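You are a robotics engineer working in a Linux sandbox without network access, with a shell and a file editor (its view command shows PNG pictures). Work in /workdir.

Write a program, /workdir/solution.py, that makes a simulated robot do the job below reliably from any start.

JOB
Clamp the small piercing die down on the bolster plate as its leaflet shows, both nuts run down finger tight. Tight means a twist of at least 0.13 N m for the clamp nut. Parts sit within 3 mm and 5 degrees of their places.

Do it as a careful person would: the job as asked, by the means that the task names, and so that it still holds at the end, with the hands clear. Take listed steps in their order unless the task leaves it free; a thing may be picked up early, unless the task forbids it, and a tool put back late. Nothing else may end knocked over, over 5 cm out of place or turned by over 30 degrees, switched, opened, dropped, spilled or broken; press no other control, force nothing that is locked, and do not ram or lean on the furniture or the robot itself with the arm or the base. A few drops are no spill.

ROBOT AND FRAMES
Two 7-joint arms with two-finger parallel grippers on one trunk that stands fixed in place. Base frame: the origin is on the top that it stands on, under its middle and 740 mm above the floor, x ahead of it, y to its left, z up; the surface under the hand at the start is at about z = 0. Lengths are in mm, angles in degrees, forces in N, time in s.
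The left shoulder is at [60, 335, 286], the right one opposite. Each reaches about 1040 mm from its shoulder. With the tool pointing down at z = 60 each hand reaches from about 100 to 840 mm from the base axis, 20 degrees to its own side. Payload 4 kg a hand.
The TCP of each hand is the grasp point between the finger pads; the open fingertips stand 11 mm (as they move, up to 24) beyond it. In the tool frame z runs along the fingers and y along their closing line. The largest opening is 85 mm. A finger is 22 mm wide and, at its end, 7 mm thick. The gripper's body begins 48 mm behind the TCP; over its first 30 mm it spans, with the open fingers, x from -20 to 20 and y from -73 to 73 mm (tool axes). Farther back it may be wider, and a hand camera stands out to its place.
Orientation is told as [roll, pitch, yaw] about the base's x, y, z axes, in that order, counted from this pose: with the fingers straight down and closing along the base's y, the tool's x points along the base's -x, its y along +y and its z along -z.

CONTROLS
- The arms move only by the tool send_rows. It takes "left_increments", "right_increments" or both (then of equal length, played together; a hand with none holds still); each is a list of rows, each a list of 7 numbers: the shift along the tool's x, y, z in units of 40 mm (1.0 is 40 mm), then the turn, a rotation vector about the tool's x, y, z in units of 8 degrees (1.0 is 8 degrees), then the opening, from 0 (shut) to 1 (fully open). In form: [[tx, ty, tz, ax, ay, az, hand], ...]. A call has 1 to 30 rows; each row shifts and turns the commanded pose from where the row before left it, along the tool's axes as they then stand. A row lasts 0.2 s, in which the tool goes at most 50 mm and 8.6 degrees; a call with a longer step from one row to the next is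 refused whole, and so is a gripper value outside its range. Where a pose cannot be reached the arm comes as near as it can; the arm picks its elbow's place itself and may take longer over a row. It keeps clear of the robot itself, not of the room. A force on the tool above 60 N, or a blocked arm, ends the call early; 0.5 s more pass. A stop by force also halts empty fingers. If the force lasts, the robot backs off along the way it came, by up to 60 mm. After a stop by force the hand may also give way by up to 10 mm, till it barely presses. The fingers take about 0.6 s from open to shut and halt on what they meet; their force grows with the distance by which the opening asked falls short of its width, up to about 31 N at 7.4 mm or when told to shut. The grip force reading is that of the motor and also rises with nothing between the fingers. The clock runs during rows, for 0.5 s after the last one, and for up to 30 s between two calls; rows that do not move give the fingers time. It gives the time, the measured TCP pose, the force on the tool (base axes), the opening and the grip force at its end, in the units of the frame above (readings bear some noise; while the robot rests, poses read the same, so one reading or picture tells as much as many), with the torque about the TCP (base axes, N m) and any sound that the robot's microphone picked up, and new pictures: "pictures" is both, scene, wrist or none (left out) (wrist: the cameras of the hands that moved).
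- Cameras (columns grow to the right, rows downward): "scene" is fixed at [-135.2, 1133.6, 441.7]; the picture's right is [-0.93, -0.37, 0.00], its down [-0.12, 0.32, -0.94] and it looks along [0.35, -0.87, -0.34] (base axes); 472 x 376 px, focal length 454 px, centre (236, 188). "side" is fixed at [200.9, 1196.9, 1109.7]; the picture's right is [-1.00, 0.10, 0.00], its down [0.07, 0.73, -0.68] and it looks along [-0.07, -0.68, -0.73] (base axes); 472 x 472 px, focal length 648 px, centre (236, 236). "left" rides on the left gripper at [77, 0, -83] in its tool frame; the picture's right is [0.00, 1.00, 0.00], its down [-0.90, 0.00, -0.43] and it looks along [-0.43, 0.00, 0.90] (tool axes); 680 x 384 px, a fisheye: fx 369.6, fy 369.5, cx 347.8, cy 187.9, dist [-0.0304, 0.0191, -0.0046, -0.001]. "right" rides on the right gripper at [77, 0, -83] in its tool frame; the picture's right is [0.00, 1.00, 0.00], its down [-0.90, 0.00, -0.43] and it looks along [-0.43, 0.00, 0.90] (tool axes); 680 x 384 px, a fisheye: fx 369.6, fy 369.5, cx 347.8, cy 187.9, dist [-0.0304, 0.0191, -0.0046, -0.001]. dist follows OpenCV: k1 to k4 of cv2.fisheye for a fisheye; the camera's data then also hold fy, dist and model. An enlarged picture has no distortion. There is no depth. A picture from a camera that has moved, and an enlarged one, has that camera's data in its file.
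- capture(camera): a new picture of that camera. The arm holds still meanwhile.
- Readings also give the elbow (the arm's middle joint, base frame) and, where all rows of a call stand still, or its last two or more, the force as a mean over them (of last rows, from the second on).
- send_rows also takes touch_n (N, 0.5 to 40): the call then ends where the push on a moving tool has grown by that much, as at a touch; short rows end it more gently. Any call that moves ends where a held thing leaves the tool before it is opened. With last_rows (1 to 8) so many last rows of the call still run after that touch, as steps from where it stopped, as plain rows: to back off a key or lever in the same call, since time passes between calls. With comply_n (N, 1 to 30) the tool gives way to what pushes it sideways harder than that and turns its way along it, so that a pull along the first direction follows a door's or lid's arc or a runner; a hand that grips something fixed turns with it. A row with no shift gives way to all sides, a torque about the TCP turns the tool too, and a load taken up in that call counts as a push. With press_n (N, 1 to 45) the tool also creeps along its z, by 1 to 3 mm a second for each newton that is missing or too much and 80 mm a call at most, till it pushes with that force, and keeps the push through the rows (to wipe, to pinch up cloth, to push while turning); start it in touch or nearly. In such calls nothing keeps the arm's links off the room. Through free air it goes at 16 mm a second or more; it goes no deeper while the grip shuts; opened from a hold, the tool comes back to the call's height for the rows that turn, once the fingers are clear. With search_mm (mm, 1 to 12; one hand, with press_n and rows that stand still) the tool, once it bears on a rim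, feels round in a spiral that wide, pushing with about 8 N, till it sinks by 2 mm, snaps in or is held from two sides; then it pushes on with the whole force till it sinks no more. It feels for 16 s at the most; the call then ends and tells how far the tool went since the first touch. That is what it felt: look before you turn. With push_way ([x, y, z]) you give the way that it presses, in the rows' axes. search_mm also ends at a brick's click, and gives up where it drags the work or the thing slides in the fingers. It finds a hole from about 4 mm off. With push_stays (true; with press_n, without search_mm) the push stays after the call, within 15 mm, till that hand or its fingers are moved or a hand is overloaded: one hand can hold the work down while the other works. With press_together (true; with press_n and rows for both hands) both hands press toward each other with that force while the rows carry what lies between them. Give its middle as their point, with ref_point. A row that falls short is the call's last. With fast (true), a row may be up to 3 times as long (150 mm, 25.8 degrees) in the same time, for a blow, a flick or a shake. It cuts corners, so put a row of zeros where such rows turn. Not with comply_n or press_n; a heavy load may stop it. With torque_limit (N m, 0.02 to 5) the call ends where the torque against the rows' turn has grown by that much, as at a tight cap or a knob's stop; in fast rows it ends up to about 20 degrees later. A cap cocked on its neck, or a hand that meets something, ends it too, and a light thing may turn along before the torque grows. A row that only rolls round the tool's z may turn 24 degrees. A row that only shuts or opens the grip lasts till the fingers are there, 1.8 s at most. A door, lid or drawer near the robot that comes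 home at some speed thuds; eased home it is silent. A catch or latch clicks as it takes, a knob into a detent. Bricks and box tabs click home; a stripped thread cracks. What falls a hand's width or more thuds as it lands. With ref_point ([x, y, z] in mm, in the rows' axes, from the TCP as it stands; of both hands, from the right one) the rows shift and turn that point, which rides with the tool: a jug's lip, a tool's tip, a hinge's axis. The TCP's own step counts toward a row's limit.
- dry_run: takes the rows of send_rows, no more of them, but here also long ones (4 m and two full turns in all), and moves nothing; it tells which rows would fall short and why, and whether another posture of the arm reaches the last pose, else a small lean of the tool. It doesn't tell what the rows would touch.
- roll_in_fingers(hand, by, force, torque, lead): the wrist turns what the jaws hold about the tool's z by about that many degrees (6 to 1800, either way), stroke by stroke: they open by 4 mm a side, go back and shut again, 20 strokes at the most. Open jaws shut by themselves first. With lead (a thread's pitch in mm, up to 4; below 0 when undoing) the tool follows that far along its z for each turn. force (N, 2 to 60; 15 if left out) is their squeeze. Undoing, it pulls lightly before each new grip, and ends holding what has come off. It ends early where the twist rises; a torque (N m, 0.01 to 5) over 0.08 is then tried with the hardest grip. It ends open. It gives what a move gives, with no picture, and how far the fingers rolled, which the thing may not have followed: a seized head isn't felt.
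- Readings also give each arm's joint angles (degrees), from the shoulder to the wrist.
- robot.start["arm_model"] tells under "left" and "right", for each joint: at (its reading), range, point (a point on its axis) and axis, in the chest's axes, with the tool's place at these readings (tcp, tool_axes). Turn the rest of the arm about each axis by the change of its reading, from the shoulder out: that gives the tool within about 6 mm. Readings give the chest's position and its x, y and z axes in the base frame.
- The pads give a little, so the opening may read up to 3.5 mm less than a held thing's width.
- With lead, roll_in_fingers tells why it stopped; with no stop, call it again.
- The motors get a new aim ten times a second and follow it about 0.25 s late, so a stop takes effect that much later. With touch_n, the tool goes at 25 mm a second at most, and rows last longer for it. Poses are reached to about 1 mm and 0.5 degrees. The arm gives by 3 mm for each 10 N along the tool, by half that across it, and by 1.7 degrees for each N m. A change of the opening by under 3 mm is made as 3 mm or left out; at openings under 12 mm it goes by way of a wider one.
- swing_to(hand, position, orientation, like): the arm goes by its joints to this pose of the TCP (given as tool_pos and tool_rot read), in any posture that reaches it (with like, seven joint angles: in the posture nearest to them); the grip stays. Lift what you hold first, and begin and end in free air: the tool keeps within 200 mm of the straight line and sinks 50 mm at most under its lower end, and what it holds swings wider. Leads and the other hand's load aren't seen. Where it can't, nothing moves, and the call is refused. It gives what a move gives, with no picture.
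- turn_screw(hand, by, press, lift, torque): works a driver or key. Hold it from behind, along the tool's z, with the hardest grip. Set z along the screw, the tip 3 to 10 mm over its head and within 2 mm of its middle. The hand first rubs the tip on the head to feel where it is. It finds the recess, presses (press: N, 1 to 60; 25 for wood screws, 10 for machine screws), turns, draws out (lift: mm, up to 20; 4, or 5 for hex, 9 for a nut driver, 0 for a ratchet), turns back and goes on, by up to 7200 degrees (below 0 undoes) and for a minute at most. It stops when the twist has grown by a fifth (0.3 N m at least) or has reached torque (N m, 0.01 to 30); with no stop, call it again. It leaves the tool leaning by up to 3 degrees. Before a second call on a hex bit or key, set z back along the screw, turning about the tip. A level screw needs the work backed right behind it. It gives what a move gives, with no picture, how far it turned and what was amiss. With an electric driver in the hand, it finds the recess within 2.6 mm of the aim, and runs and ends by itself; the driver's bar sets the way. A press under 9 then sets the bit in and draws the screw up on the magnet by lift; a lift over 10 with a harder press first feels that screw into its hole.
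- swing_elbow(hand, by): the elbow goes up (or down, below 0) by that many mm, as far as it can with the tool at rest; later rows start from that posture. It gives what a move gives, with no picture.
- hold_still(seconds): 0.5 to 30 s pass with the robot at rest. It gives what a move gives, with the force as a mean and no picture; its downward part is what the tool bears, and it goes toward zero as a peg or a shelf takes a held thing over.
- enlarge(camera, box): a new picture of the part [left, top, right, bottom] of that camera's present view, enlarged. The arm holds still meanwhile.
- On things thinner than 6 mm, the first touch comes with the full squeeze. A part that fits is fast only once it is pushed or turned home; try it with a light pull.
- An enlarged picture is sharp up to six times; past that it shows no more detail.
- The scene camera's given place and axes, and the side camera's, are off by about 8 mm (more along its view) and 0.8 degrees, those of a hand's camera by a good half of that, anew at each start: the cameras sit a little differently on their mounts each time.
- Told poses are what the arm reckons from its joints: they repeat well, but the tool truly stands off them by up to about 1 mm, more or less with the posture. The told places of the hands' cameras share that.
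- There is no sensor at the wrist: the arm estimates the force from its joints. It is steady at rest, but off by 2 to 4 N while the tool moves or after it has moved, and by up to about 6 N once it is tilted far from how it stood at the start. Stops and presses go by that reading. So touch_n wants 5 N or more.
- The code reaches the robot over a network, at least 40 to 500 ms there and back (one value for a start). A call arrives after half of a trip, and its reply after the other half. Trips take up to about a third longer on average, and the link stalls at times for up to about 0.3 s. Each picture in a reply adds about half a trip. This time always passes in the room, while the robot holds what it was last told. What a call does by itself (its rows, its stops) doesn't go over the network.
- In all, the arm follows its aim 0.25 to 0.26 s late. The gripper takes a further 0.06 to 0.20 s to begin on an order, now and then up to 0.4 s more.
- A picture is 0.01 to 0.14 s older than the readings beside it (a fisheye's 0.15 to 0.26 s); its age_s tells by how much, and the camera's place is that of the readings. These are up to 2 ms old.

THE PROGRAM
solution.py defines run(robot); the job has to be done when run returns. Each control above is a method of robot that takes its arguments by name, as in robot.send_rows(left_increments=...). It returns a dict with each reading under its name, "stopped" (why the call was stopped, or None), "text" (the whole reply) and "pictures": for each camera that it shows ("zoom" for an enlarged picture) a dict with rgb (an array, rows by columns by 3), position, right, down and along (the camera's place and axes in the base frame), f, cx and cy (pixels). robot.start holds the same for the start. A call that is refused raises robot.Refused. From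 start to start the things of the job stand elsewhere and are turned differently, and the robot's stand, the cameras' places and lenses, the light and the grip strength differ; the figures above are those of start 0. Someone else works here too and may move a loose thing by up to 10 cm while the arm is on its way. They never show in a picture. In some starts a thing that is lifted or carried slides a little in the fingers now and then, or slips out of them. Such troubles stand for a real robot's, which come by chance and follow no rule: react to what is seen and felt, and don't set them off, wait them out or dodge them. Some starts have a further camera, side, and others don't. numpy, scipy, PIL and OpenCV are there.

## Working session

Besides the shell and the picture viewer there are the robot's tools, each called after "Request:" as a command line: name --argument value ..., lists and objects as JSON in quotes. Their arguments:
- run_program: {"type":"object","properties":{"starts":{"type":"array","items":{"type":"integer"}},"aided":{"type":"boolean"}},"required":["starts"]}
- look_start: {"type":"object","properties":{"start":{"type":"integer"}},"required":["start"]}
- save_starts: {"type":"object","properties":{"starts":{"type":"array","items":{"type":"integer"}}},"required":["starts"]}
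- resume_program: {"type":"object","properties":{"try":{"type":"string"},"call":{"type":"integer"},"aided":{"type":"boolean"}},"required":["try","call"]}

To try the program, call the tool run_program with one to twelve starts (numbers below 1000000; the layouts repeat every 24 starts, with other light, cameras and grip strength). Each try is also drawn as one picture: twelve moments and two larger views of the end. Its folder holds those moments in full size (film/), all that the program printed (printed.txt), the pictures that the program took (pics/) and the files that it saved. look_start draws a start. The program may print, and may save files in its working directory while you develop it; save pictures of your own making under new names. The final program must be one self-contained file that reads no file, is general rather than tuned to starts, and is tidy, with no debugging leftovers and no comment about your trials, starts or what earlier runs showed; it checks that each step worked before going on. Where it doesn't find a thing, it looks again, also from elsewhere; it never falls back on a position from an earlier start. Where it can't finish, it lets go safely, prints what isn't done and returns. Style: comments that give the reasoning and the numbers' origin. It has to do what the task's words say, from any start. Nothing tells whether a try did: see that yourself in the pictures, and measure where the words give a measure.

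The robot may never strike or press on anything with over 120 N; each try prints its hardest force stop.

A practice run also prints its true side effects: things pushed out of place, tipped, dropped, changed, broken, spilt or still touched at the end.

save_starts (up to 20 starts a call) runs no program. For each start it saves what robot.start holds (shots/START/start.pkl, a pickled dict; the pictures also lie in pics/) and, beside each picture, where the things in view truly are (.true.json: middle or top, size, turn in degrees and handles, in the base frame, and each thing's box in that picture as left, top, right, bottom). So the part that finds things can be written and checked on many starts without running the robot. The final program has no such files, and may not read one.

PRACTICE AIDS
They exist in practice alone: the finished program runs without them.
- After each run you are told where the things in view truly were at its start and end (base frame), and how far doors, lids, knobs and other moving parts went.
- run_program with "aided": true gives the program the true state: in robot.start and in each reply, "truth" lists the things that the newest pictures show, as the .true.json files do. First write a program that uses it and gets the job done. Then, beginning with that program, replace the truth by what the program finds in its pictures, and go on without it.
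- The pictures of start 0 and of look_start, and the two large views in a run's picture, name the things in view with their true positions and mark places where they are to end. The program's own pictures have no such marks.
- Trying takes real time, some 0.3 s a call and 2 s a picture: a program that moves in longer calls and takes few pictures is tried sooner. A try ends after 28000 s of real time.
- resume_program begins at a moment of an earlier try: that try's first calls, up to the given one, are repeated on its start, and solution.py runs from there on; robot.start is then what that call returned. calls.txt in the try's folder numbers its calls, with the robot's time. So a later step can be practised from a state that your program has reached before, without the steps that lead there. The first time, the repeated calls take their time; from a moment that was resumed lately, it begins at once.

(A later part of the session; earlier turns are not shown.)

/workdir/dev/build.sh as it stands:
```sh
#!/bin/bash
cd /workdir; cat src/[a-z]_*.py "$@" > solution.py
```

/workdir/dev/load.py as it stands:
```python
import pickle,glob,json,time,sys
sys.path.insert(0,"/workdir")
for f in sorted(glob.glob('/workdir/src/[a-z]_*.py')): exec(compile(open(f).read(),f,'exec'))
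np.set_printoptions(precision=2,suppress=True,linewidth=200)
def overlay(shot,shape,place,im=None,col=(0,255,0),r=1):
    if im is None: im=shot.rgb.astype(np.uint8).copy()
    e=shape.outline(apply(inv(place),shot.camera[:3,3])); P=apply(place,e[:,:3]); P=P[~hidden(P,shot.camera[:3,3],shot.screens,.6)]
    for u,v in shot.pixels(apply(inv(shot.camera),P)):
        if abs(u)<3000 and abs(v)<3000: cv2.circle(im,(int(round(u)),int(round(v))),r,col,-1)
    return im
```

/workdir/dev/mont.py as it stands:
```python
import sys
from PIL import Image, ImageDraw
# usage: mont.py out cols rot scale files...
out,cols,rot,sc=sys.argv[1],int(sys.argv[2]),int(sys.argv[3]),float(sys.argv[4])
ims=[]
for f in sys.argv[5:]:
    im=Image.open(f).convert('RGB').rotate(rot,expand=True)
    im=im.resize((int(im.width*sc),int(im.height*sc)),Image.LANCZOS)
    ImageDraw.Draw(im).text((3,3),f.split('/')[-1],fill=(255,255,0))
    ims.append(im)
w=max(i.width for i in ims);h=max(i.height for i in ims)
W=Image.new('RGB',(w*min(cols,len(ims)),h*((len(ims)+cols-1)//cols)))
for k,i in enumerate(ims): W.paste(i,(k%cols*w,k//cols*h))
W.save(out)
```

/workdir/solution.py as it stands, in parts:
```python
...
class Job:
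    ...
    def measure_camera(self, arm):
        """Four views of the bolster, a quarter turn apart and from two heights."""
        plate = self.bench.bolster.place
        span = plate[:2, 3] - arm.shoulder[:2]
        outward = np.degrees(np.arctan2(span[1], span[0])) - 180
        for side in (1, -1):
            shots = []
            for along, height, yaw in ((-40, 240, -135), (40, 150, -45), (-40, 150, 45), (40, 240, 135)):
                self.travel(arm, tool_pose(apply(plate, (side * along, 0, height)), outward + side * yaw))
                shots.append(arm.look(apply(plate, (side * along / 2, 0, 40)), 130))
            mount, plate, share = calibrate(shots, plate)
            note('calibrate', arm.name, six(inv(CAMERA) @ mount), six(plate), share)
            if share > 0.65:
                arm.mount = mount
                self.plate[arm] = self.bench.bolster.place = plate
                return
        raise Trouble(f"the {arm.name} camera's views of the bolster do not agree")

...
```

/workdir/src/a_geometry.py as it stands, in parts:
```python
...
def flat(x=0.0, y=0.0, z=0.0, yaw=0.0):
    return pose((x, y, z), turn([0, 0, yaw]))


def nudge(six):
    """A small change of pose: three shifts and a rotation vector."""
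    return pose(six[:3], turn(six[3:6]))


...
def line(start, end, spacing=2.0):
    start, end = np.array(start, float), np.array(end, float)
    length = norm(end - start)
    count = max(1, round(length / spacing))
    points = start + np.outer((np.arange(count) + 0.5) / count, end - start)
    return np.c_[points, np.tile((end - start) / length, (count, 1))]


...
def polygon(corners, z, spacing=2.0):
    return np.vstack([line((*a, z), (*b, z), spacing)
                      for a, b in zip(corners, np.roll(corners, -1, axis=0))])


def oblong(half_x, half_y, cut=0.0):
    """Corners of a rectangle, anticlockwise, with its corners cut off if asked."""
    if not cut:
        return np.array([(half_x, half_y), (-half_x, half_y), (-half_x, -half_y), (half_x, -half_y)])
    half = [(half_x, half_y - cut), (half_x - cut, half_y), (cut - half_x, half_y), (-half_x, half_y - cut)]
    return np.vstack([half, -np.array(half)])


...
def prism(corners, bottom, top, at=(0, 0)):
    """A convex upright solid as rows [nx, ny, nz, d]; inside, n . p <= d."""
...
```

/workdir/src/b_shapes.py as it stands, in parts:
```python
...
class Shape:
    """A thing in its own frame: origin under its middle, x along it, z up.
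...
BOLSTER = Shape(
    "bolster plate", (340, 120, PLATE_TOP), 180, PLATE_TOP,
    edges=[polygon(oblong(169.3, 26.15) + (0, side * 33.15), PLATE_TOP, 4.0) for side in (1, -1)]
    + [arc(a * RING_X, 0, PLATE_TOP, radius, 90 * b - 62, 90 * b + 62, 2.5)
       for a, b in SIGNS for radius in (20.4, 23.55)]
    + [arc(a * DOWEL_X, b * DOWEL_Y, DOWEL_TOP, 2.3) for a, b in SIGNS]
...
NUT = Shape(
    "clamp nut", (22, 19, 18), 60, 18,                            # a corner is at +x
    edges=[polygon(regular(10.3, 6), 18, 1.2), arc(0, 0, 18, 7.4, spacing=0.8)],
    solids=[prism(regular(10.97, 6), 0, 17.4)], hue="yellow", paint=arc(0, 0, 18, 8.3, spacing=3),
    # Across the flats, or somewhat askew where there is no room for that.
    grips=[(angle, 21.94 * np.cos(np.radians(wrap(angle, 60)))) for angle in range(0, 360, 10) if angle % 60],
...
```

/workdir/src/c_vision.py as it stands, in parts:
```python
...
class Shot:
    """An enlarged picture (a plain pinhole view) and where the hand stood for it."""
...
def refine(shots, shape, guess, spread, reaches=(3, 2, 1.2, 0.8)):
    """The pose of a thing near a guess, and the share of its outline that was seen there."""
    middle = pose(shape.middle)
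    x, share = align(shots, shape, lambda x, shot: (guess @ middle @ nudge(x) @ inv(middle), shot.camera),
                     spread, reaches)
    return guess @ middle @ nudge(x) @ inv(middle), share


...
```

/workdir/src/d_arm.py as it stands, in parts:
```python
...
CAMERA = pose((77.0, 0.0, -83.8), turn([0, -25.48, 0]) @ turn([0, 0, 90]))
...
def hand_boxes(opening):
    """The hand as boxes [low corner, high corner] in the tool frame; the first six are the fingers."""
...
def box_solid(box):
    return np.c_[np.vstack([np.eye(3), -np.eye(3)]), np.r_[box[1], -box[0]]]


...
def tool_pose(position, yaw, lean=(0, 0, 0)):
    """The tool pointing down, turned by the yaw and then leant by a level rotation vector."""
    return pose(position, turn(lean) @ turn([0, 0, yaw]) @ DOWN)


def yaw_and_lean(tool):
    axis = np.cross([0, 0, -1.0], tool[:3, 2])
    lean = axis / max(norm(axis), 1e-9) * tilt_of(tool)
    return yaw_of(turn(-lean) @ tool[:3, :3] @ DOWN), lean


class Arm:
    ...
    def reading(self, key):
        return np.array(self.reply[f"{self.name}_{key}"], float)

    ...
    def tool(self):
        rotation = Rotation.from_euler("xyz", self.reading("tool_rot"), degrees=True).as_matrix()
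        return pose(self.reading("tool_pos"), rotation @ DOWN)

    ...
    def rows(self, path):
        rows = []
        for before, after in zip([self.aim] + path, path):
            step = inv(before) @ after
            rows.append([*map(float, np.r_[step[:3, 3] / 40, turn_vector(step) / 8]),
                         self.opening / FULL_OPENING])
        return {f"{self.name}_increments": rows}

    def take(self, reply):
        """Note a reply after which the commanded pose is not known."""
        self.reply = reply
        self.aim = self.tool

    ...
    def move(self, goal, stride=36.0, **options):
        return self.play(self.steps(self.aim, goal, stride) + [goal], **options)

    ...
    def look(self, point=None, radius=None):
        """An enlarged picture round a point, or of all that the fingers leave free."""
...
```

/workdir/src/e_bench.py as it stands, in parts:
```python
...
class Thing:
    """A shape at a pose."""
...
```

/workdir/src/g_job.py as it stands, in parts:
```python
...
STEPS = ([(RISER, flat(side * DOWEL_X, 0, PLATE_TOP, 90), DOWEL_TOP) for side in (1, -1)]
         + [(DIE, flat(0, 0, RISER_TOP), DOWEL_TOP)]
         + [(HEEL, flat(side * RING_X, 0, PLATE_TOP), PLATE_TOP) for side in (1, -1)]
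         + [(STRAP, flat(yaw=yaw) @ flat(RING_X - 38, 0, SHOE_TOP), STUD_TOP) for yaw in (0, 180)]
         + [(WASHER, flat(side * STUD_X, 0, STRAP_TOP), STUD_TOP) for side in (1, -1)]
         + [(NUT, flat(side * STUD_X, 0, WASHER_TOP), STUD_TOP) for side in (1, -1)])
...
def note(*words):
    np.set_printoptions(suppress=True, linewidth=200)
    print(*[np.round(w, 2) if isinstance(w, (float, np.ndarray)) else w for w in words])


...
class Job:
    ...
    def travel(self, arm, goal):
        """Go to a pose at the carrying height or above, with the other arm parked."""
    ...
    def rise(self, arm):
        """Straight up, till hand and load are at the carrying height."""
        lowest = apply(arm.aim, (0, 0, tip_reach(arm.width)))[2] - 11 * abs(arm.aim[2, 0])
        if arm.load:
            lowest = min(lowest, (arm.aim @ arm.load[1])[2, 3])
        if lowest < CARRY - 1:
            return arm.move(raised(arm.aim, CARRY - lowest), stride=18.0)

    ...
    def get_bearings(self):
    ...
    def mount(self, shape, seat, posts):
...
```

Request:
run_program --starts '[3]' --aided true

```text
start 3: the program ran to its end; ended at 791 s after 443 calls; force stops 0; side effects: none; picture: runs/014_start3/film.png
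truly, at the start (base frame, mm): piercing die middle [121.0, 133.0, 15.0], turned 0.0 degrees; riser block middle [387.0, 438.0, 13.0], turned -154.0 degrees; heel block middle [190.0, 211.0, 19.0], turned 152.0 degrees; hairpin strap middle [187.0, 0.0, 6.0], turned 90.0 degrees; clamp washer middle [394.0, -41.0, 15.0], turned -95.0 degrees; riser block middle [242.0, 515.0, 13.0], turned 29.0 degrees; heel block middle [317.0, 587.0, 19.0], turned 147.0 degrees; hairpin strap middle [546.0, -54.0, 6.0], turned 120.0 degrees; clamp washer middle [390.0, -95.0, 15.0], turned -95.0 degrees; clamp nut middle [492.0, 44.0, 9.0], turned -82.0 degrees; clamp nut middle [223.0, -184.0, 9.0], turned -147.0 degrees; clamping leaflet middle [556.0, 304.0, 133.0], turned -85.0 degrees; washer rest middle [392.0, -68.0, 6.0], turned -95.0 degrees; trial blank middle [331.0, -305.0, 40.0], turned -90.0 degrees; blank stand middle [346.0, -305.0, 20.0], turned -90.0 degrees; die insert middle [226.0, -285.0, 7.0], turned 90.0 degrees
truly, at the end (base frame, mm): piercing die middle [346.0, 171.0, 65.0], turned -90.0 degrees; riser block middle [346.0, 206.0, 37.0], turned 90.0 degrees; heel block middle [346.0, 30.0, 43.0], turned 122.0 degrees; hairpin strap middle [346.0, 274.0, 68.0], turned 90.0 degrees; clamp washer middle [249.0, 227.0, 3.0], turned -63.0 degrees; riser block middle [346.0, 134.0, 37.0], turned 89.0 degrees; heel block middle [346.0, 309.0, 43.0], turned -32.0 degrees; hairpin strap middle [346.0, 69.0, 68.0], turned -90.0 degrees; clamp washer middle [347.0, 251.0, 77.0], turned 141.0 degrees; clamp nut middle [492.0, 44.0, 9.0], turned -82.0 degrees; clamp nut middle [223.0, -184.0, 9.0], turned -147.0 degrees; clamping leaflet middle [556.0, 304.0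, 133.0], turned -85.0 degrees; washer rest middle [392.0, -68.0, 6.0], turned -95.0 degrees
1.0, 0.35] [-0.22 -0.6  -0.    0.    0.    0.  ]
 down None [-0.7   0.31  0.55  0.   -0.   -0.1 ] [ 0.5 -1.2  1.2]
 grip 31.5 32 [ 0.2  -0.59 -0.45  0.    0.1  -0.1 ] [-0.6 -0.6  0.3] 31.2
 held 0.99 [-0.12 -1.   -0.42  0.    0.    0.  ]
 lifted None 31.5 [-0.4 -0.4 -0.6]
 in hand [0.92, 0.93, 0.56, 0.55, 0.27] [ 0.04 -0.72 -0.99 -0.52  0.   -0.  ] 31.5
 hover plate 1.0 [ 0.28  0.09  0.   -0.   -0.    0.  ]
 put True [-0.18  0.23  0.08 -0.03  0.04  0.35] [-1.3  0.   2.6]
 check 0.97 [-0.08  0.13 -0.    0.    0.    0.  ]
PLAN clamp washer right direct 0.0 0 0 [251.47 228.24  12.  ]
spot clamp washer [0.88, 0.16] [0.44, 0.1] [-6.82  0.67 -0.   -0.    0.    0.  ]
AGAIN gone
[251.7 228.6 148.2] [('clamp washer', [249.0, 227.0, 3.0]), ('clamp washer', [347.0, 251.0, 77.0])]
stock clamp washer [249.33 221.16  12.  ] 0.0
stock clamp nut [491.93  40.03   0.  ] 8.12
stock clamp nut [ 225.21 -182.16   -0.  ] 0.06
PLAN clamp washer right direct 0.0 0 0 [249.33 221.16  12.  ]
spot clamp washer [0.83, 0.18] [0.42, 0.1] [-4.72  8.16 -0.    0.    0.   -0.  ]
AGAIN gone
[248.6 220.5 148.3] [('clamp washer', [249.0, 227.0, 3.0]), ('clamp washer', [347.0, 251.0, 77.0])]
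stock clamp washer [251.04 228.48  12.  ] 0.0
stock clamp nut [492.49  42.8    0.  ] 7.68
stock clamp nut [ 222.6  -182.36   -0.  ] 7.03
PLAN clamp washer right direct 0.0 0 0 [251.04 228.48  12.  ]
spot clamp washer [0.91, 0.18] [0.42, 0.12] [-5.75  1.29 -0.    0.    0.   -0.  ]
AGAIN gone
[251.6 228.7 148.9] [('clamp washer', [249.0, 227.0, 3.0]), ('clamp washer', [347.0, 251.0, 77.0])]
stock clamp washer [251.49 228.11  12.  ] 0.0
stock clamp nut [492.21  42.96  -0.  ] 7.55
stock clamp nut [ 225.14 -181.66   -0.  ] 7.49
PLAN clamp washer right direct 0.0 0 0 [251.49 228.11  12.  ]
spot clamp washer [0.88, 0.13] [0.4, 0.11] [-6.98  0.73 -0.   -0.    0.   -0.  ]
AGAIN gone
[251.6 228.9 148.8] [('clamp washer', [249.0, 227.0, 3.0]), ('clamp washer', [347.0, 251.0, 77.0])]
stock clamp washer [251.54 228.22  12.  ] 0.0
stock clamp nut [491.86  45.2   -0.  ] 7.99
stock clamp nut [ 225.11 -182.13   -0.  ] 7.43
PLAN clamp washer right direct 0.0 0 0 [251.54 228.22  12.  ]
spot clamp washer [0.91, 0.14] [0.42, 0.1] [-7.01  0.49 -0.   -0.    0.   -0.  ]
AGAIN gone
[251.6 228.9 148.8] [('clamp washer', [249.0, 227.0, 3.0]), ('clamp washer', [347.0, 251.0, 77.0])]
stock clamp washer [251.54 228.17  12.  ] 0.0
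stock clamp nut [491.28  43.79  -0.  ] 7.86
stock clamp nut [ 224.98 -181.94   -0.  ] 7.47
Not done: gave up
```

```bash
cd /workdir && grep -v "^stock\|^calib" runs/014_start3/printed.txt | grep -v "^ down\|^ grip\|^spot\|^ held" | head -72 | cut -c1-220
```

```text
PLAN riser block left direct 0.5 0 0 [386.72 437.67   0.  ]
 lifted None 68.0 [ 0.6  1.2 -6. ]
 in hand [0.1, 0.88, 0.86, 0.14, 0.11] [ 0.1  -0.45 -3.22 -0.11  0.07 -0.06] 68.0
 hover plate 0.9 [ 0.08 -0.1   0.    0.   -0.    0.04]
 put True [ 0.57  0.25  0.27 -0.08  0.05 -0.02] [ 0.7  1.3 -2.7]
 check 0.78 [ 0.36 -0.05  0.   -0.   -0.   -0.03]
PLAN riser block left direct 1.0 -10 0 [242.1  514.25  -0.  ]
 lifted None 68.0 [-0.5  0.7 -4.2]
 in hand [1.0, 0.52, 0.15, 0.06, 0.1] [ 0.06 -0.62  0.35 -0.35  0.04 -0.03] 68.0
 hover plate 0.92 [-0.14 -0.48  0.   -0.    0.   -0.02]
 put True [ 0.29  0.88  0.63  0.07 -0.08 -0.34] [ 1.  -1.2 -2.2]
 check 0.87 [-0.04  0.11  0.    0.    0.   -0.54]
PLAN piercing die right direct 0.5 0 0 [119.54 133.86  -0.  ]
 lifted None 50.2 [-0.4  0.2 -7.9]
 in hand [0.93, 0.93, 0.24, 0.23, 0.33] [-0.09  0.03  0.12 -0.02  0.37  0.02] 50.2
 hover plate 0.6 [ 0.93 -0.35 -0.   -0.    0.   -0.03]
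 put True [-0.47  0.2  -0.28  0.03  0.12  0.12] [-0.4 -0.8 -8.3]
 check 0.94 [-0.38  0.29 -0.   -0.    0.    0.11]
PLAN heel block left direct 0.5 0 0 [316.71 586.3   -0.  ]
AGAIN the fingers shut to 0 mm on the heel block
[316.3 586.8  38.1] [('heel block', [190.0, 211.0, 19.0]), ('heel block', [291.0, 542.0, 19.0])]
PLAN heel block left direct 0.5 0 0 [291.31 542.46   0.  ]
 lifted None 36.1 [ 1.8  0.3 -4.2]
 in hand [0.89, 0.89, 0.43, 0.35, 0.28] [-0.09  0.5   0.84 -0.03  0.08 -0.  ] 36.1
 hover plate 1.0 [ 0.33 -0.2   0.    0.   -0.    0.01]
 put True [ 0.37  0.7  -0.2   0.37 -0.08 -0.12] [ 0.3 -0.1 -2.5]
 check 0.99 [ 0.56  0.57  0.    0.   -0.   -0.01]
PLAN heel block right direct 0.5 0 0 [188.58 211.88   0.  ]
 lifted None 35.7 [-0.4 -0.4 -3. ]
 in hand [0.92, 0.92, 0.43, 0.42, 0.32] [ 0.05 -0.03 -0.01  0.06  0.04  0.  ] 35.7
 hover plate 0.94 [-0.42 -0.05 -0.    0.   -0.   -0.  ]
 put True [ 0.02 -0.39  0.25  0.04  0.13 -0.25] [-0.7 -0.3 -1.5]
 check 0.98 [-0.08  0.1   0.    0.    0.   -0.  ]
PLAN hairpin strap right direct 0.4 0 0 [194.36   0.68  -0.  ]
 lifted None 33.8 [-0.3  0.7 -2.8]
 in hand [0.82, 0.83, 0.69, 0.33, 0.3] [ 0.01  0.05 -0.34 -0.09 -0.37  0.03] 33.8
 hover plate 0.68 [-0.1  -0.18 -0.   -0.   -0.    0.02]
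 put False [ 1.   -0.21 -0.09 -0.03 -0.32  0.2 ] [-0.8 -1.4  4.6]
 check 0.83 [ 1.28  0.04  0.   -0.   -0.    0.2 ]
PLAN hairpin strap right direct 0.0 0 0 [545.6 -53.6   0. ]
 lifted None 33.8 [ 0.4  0.1 -2.4]
 in hand [0.82, 0.98, 0.98, 0.96, 0.4] [-0.99 -0.07 -3.7   0.07  1.89 -0.01] 33.8
 hover plate 0.86 [-0.03 -0.18 -0.   -0.   -0.   -0.02]
 put True [-0.41 -0.16  1.27 -0.2   0.4  -0.06] [-0.7 -0.1 -1.5]
 check 0.83 [ 0.11 -0.21 -0.    0.    0.    0.22]
PLAN clamp washer right direct 0.06 0 0 [393.69 -40.09  12.  ]
 lifted stopped in row 4 (right hand): the held thing left the tool; the commanded pose is now the measured one 0.0 [-0.4  0.1 -0.1]
AGAIN lifting the clamp washer: stopped in row 4 (right hand): the held thing left the tool; the commanded pose is now the measured one
[393.  -40.9  97.3] [('clamp washer', [395.0, -41.0, 15.0]), ('clamp washer', [390.0, -95.0, 15.0])]
PLAN clamp washer right direct 0.06 0 0 [393.42 -40.52  12.  ]
 lifted None 31.5 [ 0.7 -0.1 -0.8]
AGAIN the right arm stopped on its way: stopped in row 17 (right hand): the held thing left the tool; the commanded pose is now the measured one
[345.6 251.2 148.3] [('clamp washer', [250.0, 227.0, 6.0]), ('clamp washer', [390.0, -95.0, 15.0])]
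PLAN clamp washer right direct 0.06 0 0 [394.46 -40.41  12.  ]
AGAIN gone
[394.  -40.7 148.4] [('clamp washer', [249.0, 227.0, 3.0]), ('clamp washer', [390.0, -95.0, 15.0])]
PLAN clamp washer right direct 0.06 0 0 [389.41 -93.59  12.  ]
 lifted None 31.5 [-0.4 -0.4 -0.6]
 in hand [0.92, 0.93, 0.56, 0.55, 0.27] [ 0.04 -0.72 -0.99 -0.52  0.   -0.  ] 31.5
 hover plate 1.0 [ 0.28  0.09  0.   -0.   -0.    0.  ]
 put True [-0.18  0.23  0.08 -0.03  0.04  0.35] [-1.3  0.   2.6]
 check 0.97 [-0.08  0.13 -0.    0.    0.    0.  ]
PLAN clamp washer right direct 0.0 0 0 [251.47 228.24  12.  ]
AGAIN gone
[251.7 228.6 148.2] [('clamp washer', [249.0, 227.0, 3.0]), ('clamp washer', [347.0, 251.0, 77.0])]
PLAN clamp washer right direct 0.0 0 0 [249.33 221.16  12.  ]
AGAIN gone
[248.6 220.5 148.3] [('clamp washer', [249.0, 227.0, 3.0]), ('clamp washer', [347.0, 251.0, 77.0])]
PLAN clamp washer right direct 0.0 0 0 [251.04 228.48  12.  ]
AGAIN gone
[251.6 228.7 148.9] [('clamp washer', [249.0, 227.0, 3.0]), ('clamp washer', [347.0, 251.0, 77.0])]
PLAN clamp washer right direct 0.0 0 0 [251.49 228.11  12.  ]
```

View /workdir/runs/014_start3/film.png

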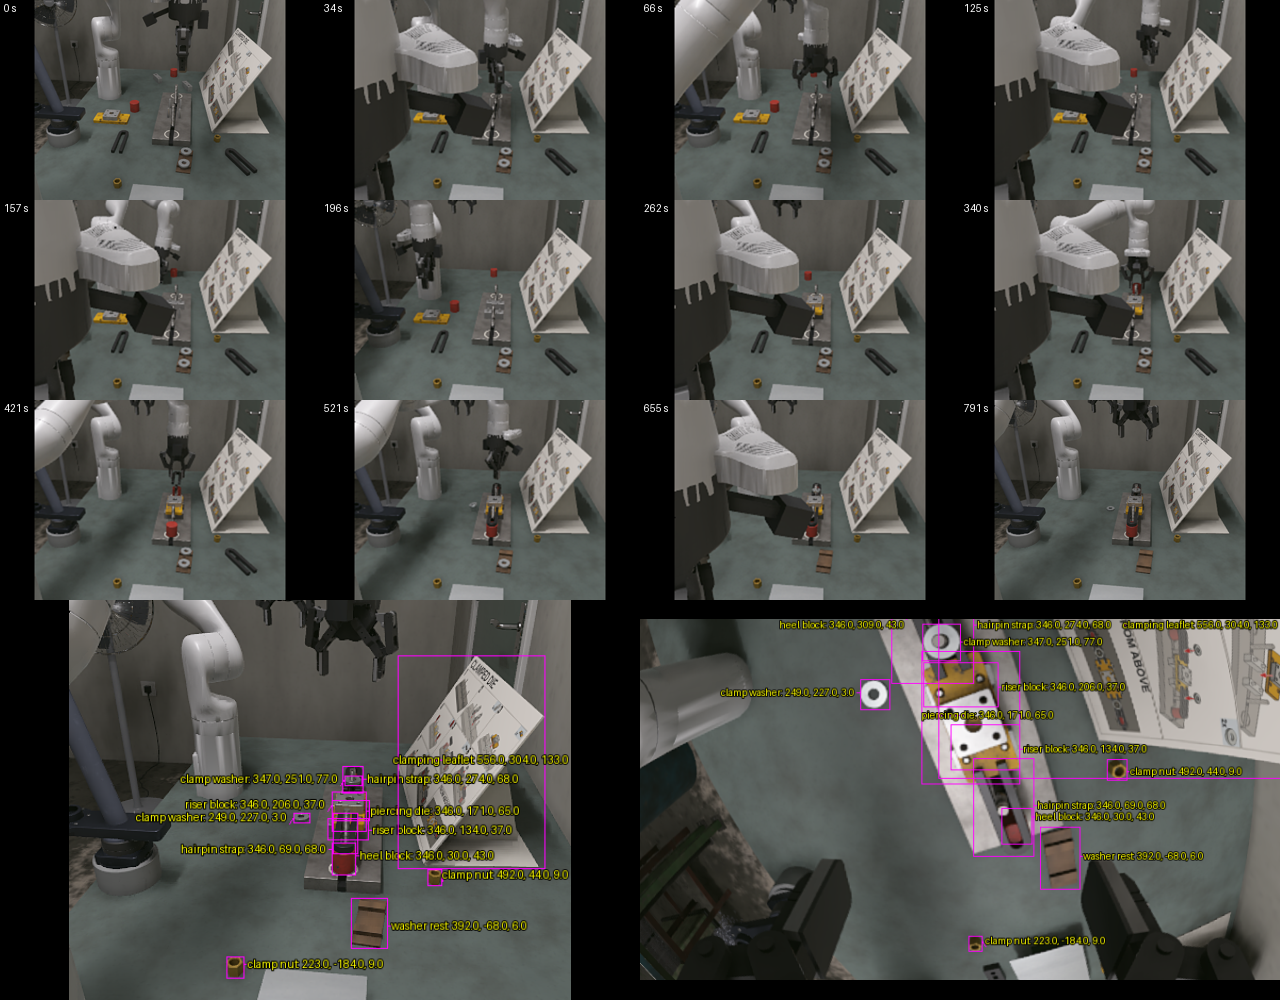

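```bash
cd /workdir
cat > dev/e3.py <<'E'
def run(robot):
    job = Job(robot)
    job.get_bearings()
    b=job.bench
    b.mounted=[Thing(s,b.bolster.place@seat) for s,seat,_ in STEPS[:8]]
    b.loose=[t for t in b.loose if t.shape is NUT]
    # a close look at the washer rest
    R=job.arms[1]
    for yaw in (-100,-190):
        job.travel(R,tool_pose((392,-68,140),yaw)); R.move(tool_pose((392,-68,50),yaw)); s=R.look((392,-68,6),65)
        import pickle; pickle.dump((dict(rgb=s.rgb.astype(np.uint8),f=s.focal,cx=s.centre[0]+.5,cy=s.centre[1]+.5),s.tool,R.mount),open(f'rest{-yaw}.pkl','wb'))
        job.rise(R)
    try: job.mount(*STEPS[9])
    except Trouble as t: print(t)
E
dev/build.sh dev/e3.py
```

```text
(no output)
```

Request:
resume_program --try "014_start3" --call 443 --aided true

```text
start 3: the program crashed; ended at 815 s after 10 calls; force stops 0; side effects: none; picture: runs/015_start3/film.png
truly, at the start (base frame, mm): piercing die middle [121.0, 133.0, 15.0], turned 0.0 degrees; riser block middle [387.0, 438.0, 13.0], turned -154.0 degrees; heel block middle [190.0, 211.0, 19.0], turned 152.0 degrees; hairpin strap middle [187.0, 0.0, 6.0], turned 90.0 degrees; clamp washer middle [394.0, -41.0, 15.0], turned -95.0 degrees; riser block middle [242.0, 515.0, 13.0], turned 29.0 degrees; heel block middle [317.0, 587.0, 19.0], turned 147.0 degrees; hairpin strap middle [546.0, -54.0, 6.0], turned 120.0 degrees; clamp washer middle [390.0, -95.0, 15.0], turned -95.0 degrees; clamp nut middle [492.0, 44.0, 9.0], turned -82.0 degrees; clamp nut middle [223.0, -184.0, 9.0], turned -147.0 degrees; clamping leaflet middle [556.0, 304.0, 133.0], turned -85.0 degrees; washer rest middle [392.0, -68.0, 6.0], turned -95.0 degrees; trial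 blank middle [331.0, -305.0, 40.0], turned -90.0 degrees; blank stand middle [346.0, -305.0, 20.0], turned -90.0 degrees; die insert middle [226.0, -285.0, 7.0], turned 90.0 degrees
truly, at the end (base frame, mm): piercing die middle [346.0, 171.0, 65.0], turned -90.0 degrees; riser block middle [346.0, 206.0, 37.0], turned 90.0 degrees; heel block middle [346.0, 30.0, 43.0], turned 122.0 degrees; hairpin strap middle [346.0, 274.0, 68.0], turned 90.0 degrees; clamp washer middle [249.0, 227.0, 3.0], turned -63.0 degrees; riser block middle [346.0, 134.0, 37.0], turned 89.0 degrees; heel block middle [346.0, 309.0, 43.0], turned -32.0 degrees; hairpin strap middle [346.0, 69.0, 68.0], turned -90.0 degrees; clamp washer middle [347.0, 251.0, 77.0], turned 141.0 degrees; clamp nut middle [492.0, 44.0, 9.0], turned -82.0 degrees; clamp nut middle [223.0, -184.0, 9.0], turned -147.0 degrees; clamping leaflet middle [556.0, 304.0, 133.0], turned -85.0 degrees; washer rest middle [392.0, -68.0, 6.0], turned -95.0 degrees; die insert middle [226.0, -365.0, 7.0], turned -90.0 degrees; trial blank middle [331.0, -305.0, 40.0], turned -90.0 degrees; blank stand middle [346.0, -305.0, 20.0], turned -90.0 degrees
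Traceback (most recent call last):
  File "solution.py", line 1235, in run
    job.get_bearings()
    ~~~~~~~~~~~~~~~~^^
  File "solution.py", line 1048, in get_bearings
    self.measure_camera(arm)
    ~~~~~~~~~~~~~~~~~~~^^^^^
  File "solution.py", line 1024, in measure_camera
    shots.append(arm.look(apply(plate, (side * along / 2, 0, 40)), 130))
                 ~~~~~~~~^^^^^^^^^^^^^^^^^^^^^^^^^^^^^^^^^^^^^^^^^^^^^^
  File "solution.py", line 678, in look
    lens = self.robot.start["pictures"][self.name]
           ~~~~~~~~~~~~~~~~~~~~~~~~~~~~^^^^^^^^^^^
KeyError: 'left'
```

```bash
cd /workdir && python3 - <<'E'
s=open('dev/e3.py').read()
s=s.replace("    job = Job(robot)\n","    robot.start['pictures']={n:robot.capture(camera=n)['pictures'][n] for n in ('left','right')}\n    job = Job(robot)\n")
open('dev/e3.py','w').write(s)
E
dev/build.sh dev/e3.py
```

```text
(no output)
```

Request:
resume_program --try "014_start3" --call 443 --aided true

```text
start 3: the program crashed; ended at 842 s after 27 calls; force stops 0; side effects: none; picture: runs/016_start3/film.png
truly, at the start (base frame, mm): piercing die middle [121.0, 133.0, 15.0], turned 0.0 degrees; riser block middle [387.0, 438.0, 13.0], turned -154.0 degrees; heel block middle [190.0, 211.0, 19.0], turned 152.0 degrees; hairpin strap middle [187.0, 0.0, 6.0], turned 90.0 degrees; clamp washer middle [394.0, -41.0, 15.0], turned -95.0 degrees; riser block middle [242.0, 515.0, 13.0], turned 29.0 degrees; heel block middle [317.0, 587.0, 19.0], turned 147.0 degrees; hairpin strap middle [546.0, -54.0, 6.0], turned 120.0 degrees; clamp washer middle [390.0, -95.0, 15.0], turned -95.0 degrees; clamp nut middle [492.0, 44.0, 9.0], turned -82.0 degrees; clamp nut middle [223.0, -184.0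, 9.0], turned -147.0 degrees; clamping leaflet middle [556.0, 304.0, 133.0], turned -85.0 degrees; washer rest middle [392.0, -68.0, 6.0], turned -95.0 degrees; trial blank middle [331.0, -305.0, 40.0], turned -90.0 degrees; blank stand middle [346.0, -305.0, 20.0], turned -90.0 degrees; die insert middle [226.0, -285.0, 7.0], turned 90.0 degrees
truly, at the end (base frame, mm): piercing die middle [346.0, 171.0, 65.0], turned -90.0 degrees; riser block middle [346.0, 206.0, 37.0], turned 90.0 degrees; heel block middle [346.0, 30.0, 43.0], turned 122.0 degrees; hairpin strap middle [346.0, 274.0, 68.0], turned 90.0 degrees; clamp washer middle [249.0, 227.0, 3.0], turned -63.0 degrees; riser block middle [346.0, 134.0, 37.0], turned 89.0 degrees; heel block middle [346.0, 309.0, 43.0], turned -32.0 degrees; hairpin strap middle [346.0, 69.0, 68.0], turned -90.0 degrees; clamp washer middle [347.0, 251.0, 77.0], turned 141.0 degrees; clamp nut middle [492.0, 44.0, 9.0], turned -82.0 degrees; clamp nut middle [223.0, -184.0, 9.0], turned -147.0 degrees; clamping leaflet middle [556.0, 304.0, 133.0], turned -85.0 degrees; washer rest middle [392.0, -68.0, 6.0], turned -95.0 degrees; die insert middle [226.0, -365.0, 7.0], turned -90.0 degrees; trial blank middle [331.0, -305.0, 40.0], turned -90.0 degrees; blank stand middle [346.0, -305.0, 20.0], turned -90.0 degrees
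calibrate left [ 0.41  0.38 11.11  0.71  0.05  0.06] [345.8  170.03   0.05   0.02  -0.04  89.98] 0.52
calibrate left [ 0.14  0.58 11.12  0.75  0.09 -0.  ] [345.72 170.31   0.05   0.12  -0.09  90.11] 0.52
Traceback (most recent call last):
  File "solution.py", line 1236, in run
    job.get_bearings()
    ~~~~~~~~~~~~~~~~^^
  File "solution.py", line 1048, in get_bearings
    self.measure_camera(arm)
    ~~~~~~~~~~~~~~~~~~~^^^^^
  File "solution.py", line 1031, in measure_camera
    raise Trouble(f"the {arm.name} camera's views of the bolster do not agree")
<run_path>.Trouble: the left camera's views of the bolster do not agree
```

```bash
cd /workdir && dev/build.sh dev/e3.py && sed -i 's/if share > 0.65:/if share > 0.45:/' solution.py
```

```text
(no output)
```

Request:
resume_program --try "014_start3" --call 443 --aided true

```text
start 3: the program crashed; ended at 843 s after 27 calls; force stops 0; side effects: none; picture: runs/017_start3/film.png
truly, at the start (base frame, mm): piercing die middle [121.0, 133.0, 15.0], turned 0.0 degrees; riser block middle [387.0, 438.0, 13.0], turned -154.0 degrees; heel block middle [190.0, 211.0, 19.0], turned 152.0 degrees; hairpin strap middle [187.0, 0.0, 6.0], turned 90.0 degrees; clamp washer middle [394.0, -41.0, 15.0], turned -95.0 degrees; riser block middle [242.0, 515.0, 13.0], turned 29.0 degrees; heel block middle [317.0, 587.0, 19.0], turned 147.0 degrees; hairpin strap middle [546.0, -54.0, 6.0], turned 120.0 degrees; clamp washer middle [390.0, -95.0, 15.0], turned -95.0 degrees; clamp nut middle [492.0, 44.0, 9.0], turned -82.0 degrees; clamp nut middle [223.0, -184.0, 9.0], turned -147.0 degrees; clamping leaflet middle [556.0, 304.0, 133.0], turned -85.0 degrees; washer rest middle [392.0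, -68.0, 6.0], turned -95.0 degrees; trial blank middle [331.0, -305.0, 40.0], turned -90.0 degrees; blank stand middle [346.0, -305.0, 20.0], turned -90.0 degrees; die insert middle [226.0, -285.0, 7.0], turned 90.0 degrees
truly, at the end (base frame, mm): piercing die middle [346.0, 171.0, 65.0], turned -90.0 degrees; riser block middle [346.0, 206.0, 37.0], turned 90.0 degrees; heel block middle [346.0, 30.0, 43.0], turned 122.0 degrees; hairpin strap middle [346.0, 274.0, 68.0], turned 90.0 degrees; clamp washer middle [249.0, 227.0, 3.0], turned -63.0 degrees; riser block middle [346.0, 134.0, 37.0], turned 89.0 degrees; heel block middle [346.0, 309.0, 43.0], turned -32.0 degrees; hairpin strap middle [346.0, 69.0, 68.0], turned -90.0 degrees; clamp washer middle [347.0, 251.0, 77.0], turned 141.0 degrees; clamp nut middle [492.0, 44.0, 9.0], turned -82.0 degrees; clamp nut middle [223.0, -184.0, 9.0], turned -147.0 degrees; washer rest middle [392.0, -68.0, 6.0], turned -95.0 degrees; clamping leaflet middle [556.0, 304.0, 133.0], turned -85.0 degrees; die insert middle [226.0, -365.0, 7.0], turned -90.0 degrees; trial blank middle [331.0, -305.0, 40.0], turned -90.0 degrees; blank stand middle [346.0, -305.0, 20.0], turned -90.0 degrees
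calibrate left [ 0.11 -0.26 10.68  0.56  0.11  0.11] [345.86 157.31   0.06   0.03  -0.02  89.92] 0.3
calibrate left [-0.73  0.49 11.38  0.71  0.23  0.21] [345.91 155.58   0.06   0.07  -0.07  89.88] 0.31
Traceback (most recent call last):
  File "solution.py", line 1236, in run
    job.get_bearings()
    ~~~~~~~~~~~~~~~~^^
  File "solution.py", line 1048, in get_bearings
    self.measure_camera(arm)
    ~~~~~~~~~~~~~~~~~~~^^^^^
  File "solution.py", line 1031, in measure_camera
    raise Trouble(f"the {arm.name} camera's views of the bolster do not agree")
<run_path>.Trouble: the left camera's views of the bolster do not agree
```

```bash
cd /workdir && cat > dev/resume.py <<'E'
def restore(robot, cal, nmounted, loose, leaflet, active):
    robot.start['pictures']={n:robot.capture(camera=n)['pictures'][n] for n in ('left','right')}
    job=Job(robot); b=job.bench
    for arm,(m,p) in zip(job.arms,cal):
        arm.mount=CAMERA@nudge(np.array(m)); job.plate[arm]=nudge(np.array(p)); arm.opening=arm.width
    b.bolster=Thing(BOLSTER,job.plate[job.arms[1]]); b.leaflet=flat(leaflet[0],leaflet[1],0,leaflet[2]+90)@flat(-96)
    b.mounted=[Thing(s[0],b.bolster.place@s[1]) for s in STEPS[:nmounted]]
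    b.loose=[Thing(s,flat(*p)) for s,p in loose]; job.planner.active=job.arms[active]
    return job
E
head -2 runs/014_start3/printed.txt; python3 - <<'E'
import re
L=open('/workdir/runs/014_start3/printed.txt').read().split('\n')[:2]
cal=[[[float(x) for x in g.split()] for g in re.findall(r'\[([^\]]*)\]',l)] for l in L]
open('/workdir/dev/c14.py','w').write(f"CAL={cal}\n")
s=open('/workdir/dev/e3.py').read()
a=s.index("    robot.start['pic"); b=s.index("    # a close")
s=s[:a]+"    job=restore(robot,CAL,8,[(NUT,(492,44,0,8)),(NUT,(223,-184,0,3))],(556,304,-85),1)\n"+s[b:]
open('/workdir/dev/e3.py','w').write(s)
E
dev/build.sh dev/resume.py dev/c14.py dev/e3.py
```

```text
calibrate left [ 0.45  0.65 11.17  0.73  0.    0.22] [345.71 170.08   0.06   0.07  -0.04  89.82] 0.81
calibrate right [ 1.16 -0.87  1.82  0.17 -0.41  0.05] [345.12 170.73   0.02   0.09  -0.04  90.05] 0.86
```

Request:
resume_program --try "014_start3" --call 443 --aided true

```text
start 3: the program crashed; ended at 792 s after 3 calls; force stops 0; side effects: none; picture: runs/018_start3/film.png
truly, at the start (base frame, mm): piercing die middle [121.0, 133.0, 15.0], turned 0.0 degrees; riser block middle [387.0, 438.0, 13.0], turned -154.0 degrees; heel block middle [190.0, 211.0, 19.0], turned 152.0 degrees; hairpin strap middle [187.0, 0.0, 6.0], turned 90.0 degrees; clamp washer middle [394.0, -41.0, 15.0], turned -95.0 degrees; riser block middle [242.0, 515.0, 13.0], turned 29.0 degrees; heel block middle [317.0, 587.0, 19.0], turned 147.0 degrees; hairpin strap middle [546.0, -54.0, 6.0], turned 120.0 degrees; clamp washer middle [390.0, -95.0, 15.0], turned -95.0 degrees; clamp nut middle [492.0, 44.0, 9.0], turned -82.0 degrees; clamp nut middle [223.0, -184.0, 9.0], turned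 -147.0 degrees; clamping leaflet middle [556.0, 304.0, 133.0], turned -85.0 degrees; washer rest middle [392.0, -68.0, 6.0], turned -95.0 degrees; trial blank middle [331.0, -305.0, 40.0], turned -90.0 degrees; blank stand middle [346.0, -305.0, 20.0], turned -90.0 degrees; die insert middle [226.0, -285.0, 7.0], turned 90.0 degrees
truly, at the end (base frame, mm): piercing die middle [346.0, 171.0, 65.0], turned -90.0 degrees; riser block middle [346.0, 206.0, 37.0], turned 90.0 degrees; heel block middle [346.0, 30.0, 43.0], turned 122.0 degrees; hairpin strap middle [346.0, 274.0, 68.0], turned 90.0 degrees; clamp washer middle [249.0, 227.0, 3.0], turned -63.0 degrees; riser block middle [346.0, 134.0, 37.0], turned 89.0 degrees; heel block middle [346.0, 309.0, 43.0], turned -32.0 degrees; hairpin strap middle [346.0, 69.0, 68.0], turned -90.0 degrees; clamp washer middle [347.0, 251.0, 77.0], turned 141.0 degrees; clamp nut middle [492.0, 44.0, 9.0], turned -82.0 degrees; clamp nut middle [223.0, -184.0, 9.0], turned -147.0 degrees; clamping leaflet middle [556.0, 304.0, 133.0], turned -85.0 degrees; washer rest middle [392.0, -68.0, 6.0], turned -95.0 degrees
Traceback (most recent call last):
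  File "solution.py", line 1248, in run
    job.travel(R,tool_pose((392,-68,140),yaw)); R.move(tool_pose((392,-68,50),yaw)); s=R.look((392,-68,6),65)
    ~~~~~~~~~~^^^^^^^^^^^^^^^^^^^^^^^^^^^^^^^^
  File "solution.py", line 993, in travel
    stopped = arm.play(self.planner.route(arm, goal))
  File "solution.py", line 637, in play
    self.take(self.robot.send_rows(**self.rows(part), **options))
              ~~~~~~~~~~~~~~~~~~~~^^^^^^^^^^^^^^^^^^^^^^^^^^^^^^
Refused: 1.0011764705882353 is not a number from 0 to 1
```

```bash
cd /workdir && sed -i 's|self.opening / FULL_OPENING\])|min(1.0, self.opening / FULL_OPENING)])|' src/d_arm.py && dev/build.sh dev/resume.py dev/c14.py dev/e3.py
```

```text
(no output)
```

Request:
resume_program --try "014_start3" --call 443 --aided true

```text
start 3: the program ran to its end; ended at 845 s after 35 calls; force stops 0; side effects: cl nut0 is still touched; picture: runs/019_start3/film.png
truly, at the start (base frame, mm): piercing die middle [121.0, 133.0, 15.0], turned 0.0 degrees; riser block middle [387.0, 438.0, 13.0], turned -154.0 degrees; heel block middle [190.0, 211.0, 19.0], turned 152.0 degrees; hairpin strap middle [187.0, 0.0, 6.0], turned 90.0 degrees; clamp washer middle [394.0, -41.0, 15.0], turned -95.0 degrees; riser block middle [242.0, 515.0, 13.0], turned 29.0 degrees; heel block middle [317.0, 587.0, 19.0], turned 147.0 degrees; hairpin strap middle [546.0, -54.0, 6.0], turned 120.0 degrees; clamp washer middle [390.0, -95.0, 15.0], turned -95.0 degrees; clamp nut middle [492.0, 44.0, 9.0], turned -82.0 degrees; clamp nut middle [223.0, -184.0, 9.0], turned -147.0 degrees; clamping leaflet middle [556.0, 304.0, 133.0], turned -85.0 degrees; washer rest middle [392.0, -68.0, 6.0], turned -95.0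 degrees; trial blank middle [331.0, -305.0, 40.0], turned -90.0 degrees; blank stand middle [346.0, -305.0, 20.0], turned -90.0 degrees; die insert middle [226.0, -285.0, 7.0], turned 90.0 degrees
truly, at the end (base frame, mm): piercing die middle [346.0, 171.0, 65.0], turned -90.0 degrees; riser block middle [346.0, 206.0, 37.0], turned 90.0 degrees; heel block middle [346.0, 30.0, 43.0], turned 122.0 degrees; hairpin strap middle [346.0, 274.0, 68.0], turned 90.0 degrees; clamp washer middle [249.0, 227.0, 3.0], turned -63.0 degrees; riser block middle [346.0, 134.0, 37.0], turned 89.0 degrees; heel block middle [346.0, 309.0, 43.0], turned -32.0 degrees; hairpin strap middle [346.0, 69.0, 68.0], turned -90.0 degrees; clamp washer middle [347.0, 251.0, 77.0], turned 141.0 degrees; clamp nut middle [346.0, 252.0, 100.0], turned 0.0 degrees; clamp nut middle [223.0, -184.0, 9.0], turned -147.0 degrees; clamping leaflet middle [556.0, 304.0, 133.0], turned -85.0 degrees; washer rest middle [392.0, -68.0, 6.0], turned -95.0 degrees; die insert middle [226.0, -365.0, 7.0], turned -90.0 degrees; trial blank middle [331.0, -305.0, 40.0], turned -90.0 degrees; blank stand middle [346.0, -305.0, 20.0], turned -90.0 degrees
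PLAN clamp nut left direct 0.5 0 0.0 [492.  44.   0.]
spot clamp nut [0.98, 0.15] [0.88] [ 0.1   0.21 -0.   -0.    0.   -2.09]
 down None [ 0.07  0.59  0.15  0.1  -0.1   0.01] [-0.9 -0.2  0.5]
 grip 19.4 19.0 [ 0.45 -0.02 -0.65 -0.1  -0.    0.01] [-0.4  1.3 -0.9] 30.9
 held 0.94 [ 0.7   0.63 -0.69 -0.    0.    0.02]
 lifted None 19.4 [-0.2  0.6 -2.8]
 in hand [0.69, 0.69, 0.72, 0.36, 0.19] [ 0.45  0.84 -4.65 -0.06  0.03 -0.01] 18.6
 hover plate 0.96 [ 0.31  0.26 -0.   -0.    0.    0.03]
 put True [ 1.    1.18  6.76  0.27 -0.1   0.2 ] [0.6 0.7 1.1]
AGAIN nut
nut
```

```bash
cd /workdir && tail -4 runs/019_start3/calls.txt; ls runs/019_start3/pics | tail -12 | tr '\n' ' '; python3 dev/mont.py pics/m.png 3 0 0.7 $(ls runs/019_start3/pics/*zoom.png | sed -n '1p;2p;5p')
```

```text
475 840.2 s send_rows
476 841.2 s send_rows
477 842.4 s send_rows
478 844.5 s send_rows
491_right.json 491_right.png 494_zoom.json 494_zoom.png 498_zoom.json 498_zoom.png 502_zoom.json 502_zoom.png 515_zoom.json 515_zoom.png 520_zoom.json 520_zoom.png 
```

View /workdir/pics/m.png

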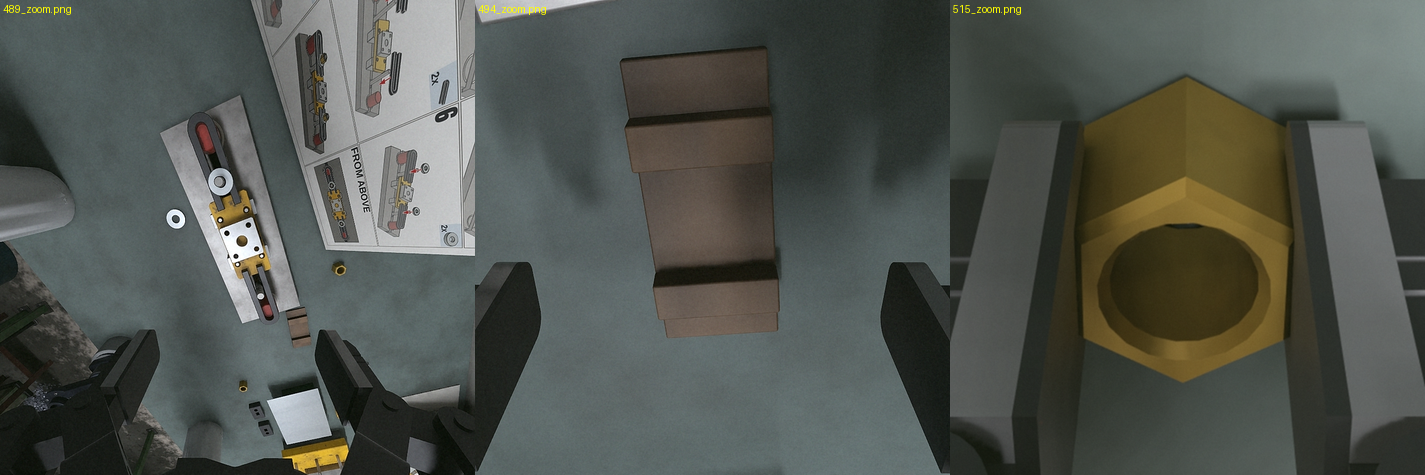

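```bash
cd /workdir && cat > dev/t6.py <<'E'
exec(open('dev/load.py').read())
F=[box_solid(b) for b in hand_boxes(85)[:6]]
shots=[]
for y in (100,190):
    p,t,m=pickle.load(open(f'runs/019_start3/rest{y}.pkl','rb')); shots.append(Shot(p,t,m,F))
for h in (2,3,4,5,6,7):
    S=Shape('rest',(100,40,12),180,12,edges=[polygon(oblong(49.6,19.6),h)]+[polygon(oblong(6.6,19.6)+(x,0),12) for x in (27,-27)]+[line((x,-19,h),(x,19,h)) for x in (20,34,-20,-34)],solids=[prism(oblong(7,20),0,12,(x,0)) for x in (27,-27)],paint=polygon(oblong(3,3),1))
    p,sh=refine(shots,S,flat(392,-68,0,-95),(2,2,.5,.01,.01,2)); print(h,round(sh,2),p[:3,3])
E
python3 dev/t6.py; cat > dev/e4.py <<'E'
def run(robot):
    job=restore(robot,CAL,8,[],(556,304,-85),0); A=job.arms[0]; A.opening=0
    def tr(): return [(t['centre'],t.get('yaw')) for t in robot.capture(camera='left')['truth'] if 'nut' in t['name'] and t['centre'][2]>50]
    note(A.tool[:3,3],A.width,A.reading('joint angles'),tr())
    for by in (360,1800,1800,720):
        r=robot.roll_in_fingers(hand='left',by=by,lead=1.75,torque=0.25); A.take(r)
        note(by,A.tool[:3,3],float(yaw_and_lean(A.tool)[0]),A.width,A.reading('force'),tr())
        print([l for l in r['text'].split('\n') if not l.startswith(('left_','right_','chest'))])
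E
dev/build.sh dev/resume.py dev/c14.py dev/e4.py
```

```text
2 0.59 [391.53 -67.4   -0.3 ]
3 0.73 [391.49 -67.34   0.41]
4 0.85 [391.57 -67.4   -0.28]
5 0.79 [391.58 -67.46  -0.71]
6 0.64 [391.4  -67.42  -0.53]
7 0.55 [391.48 -67.49  -0.56]
```

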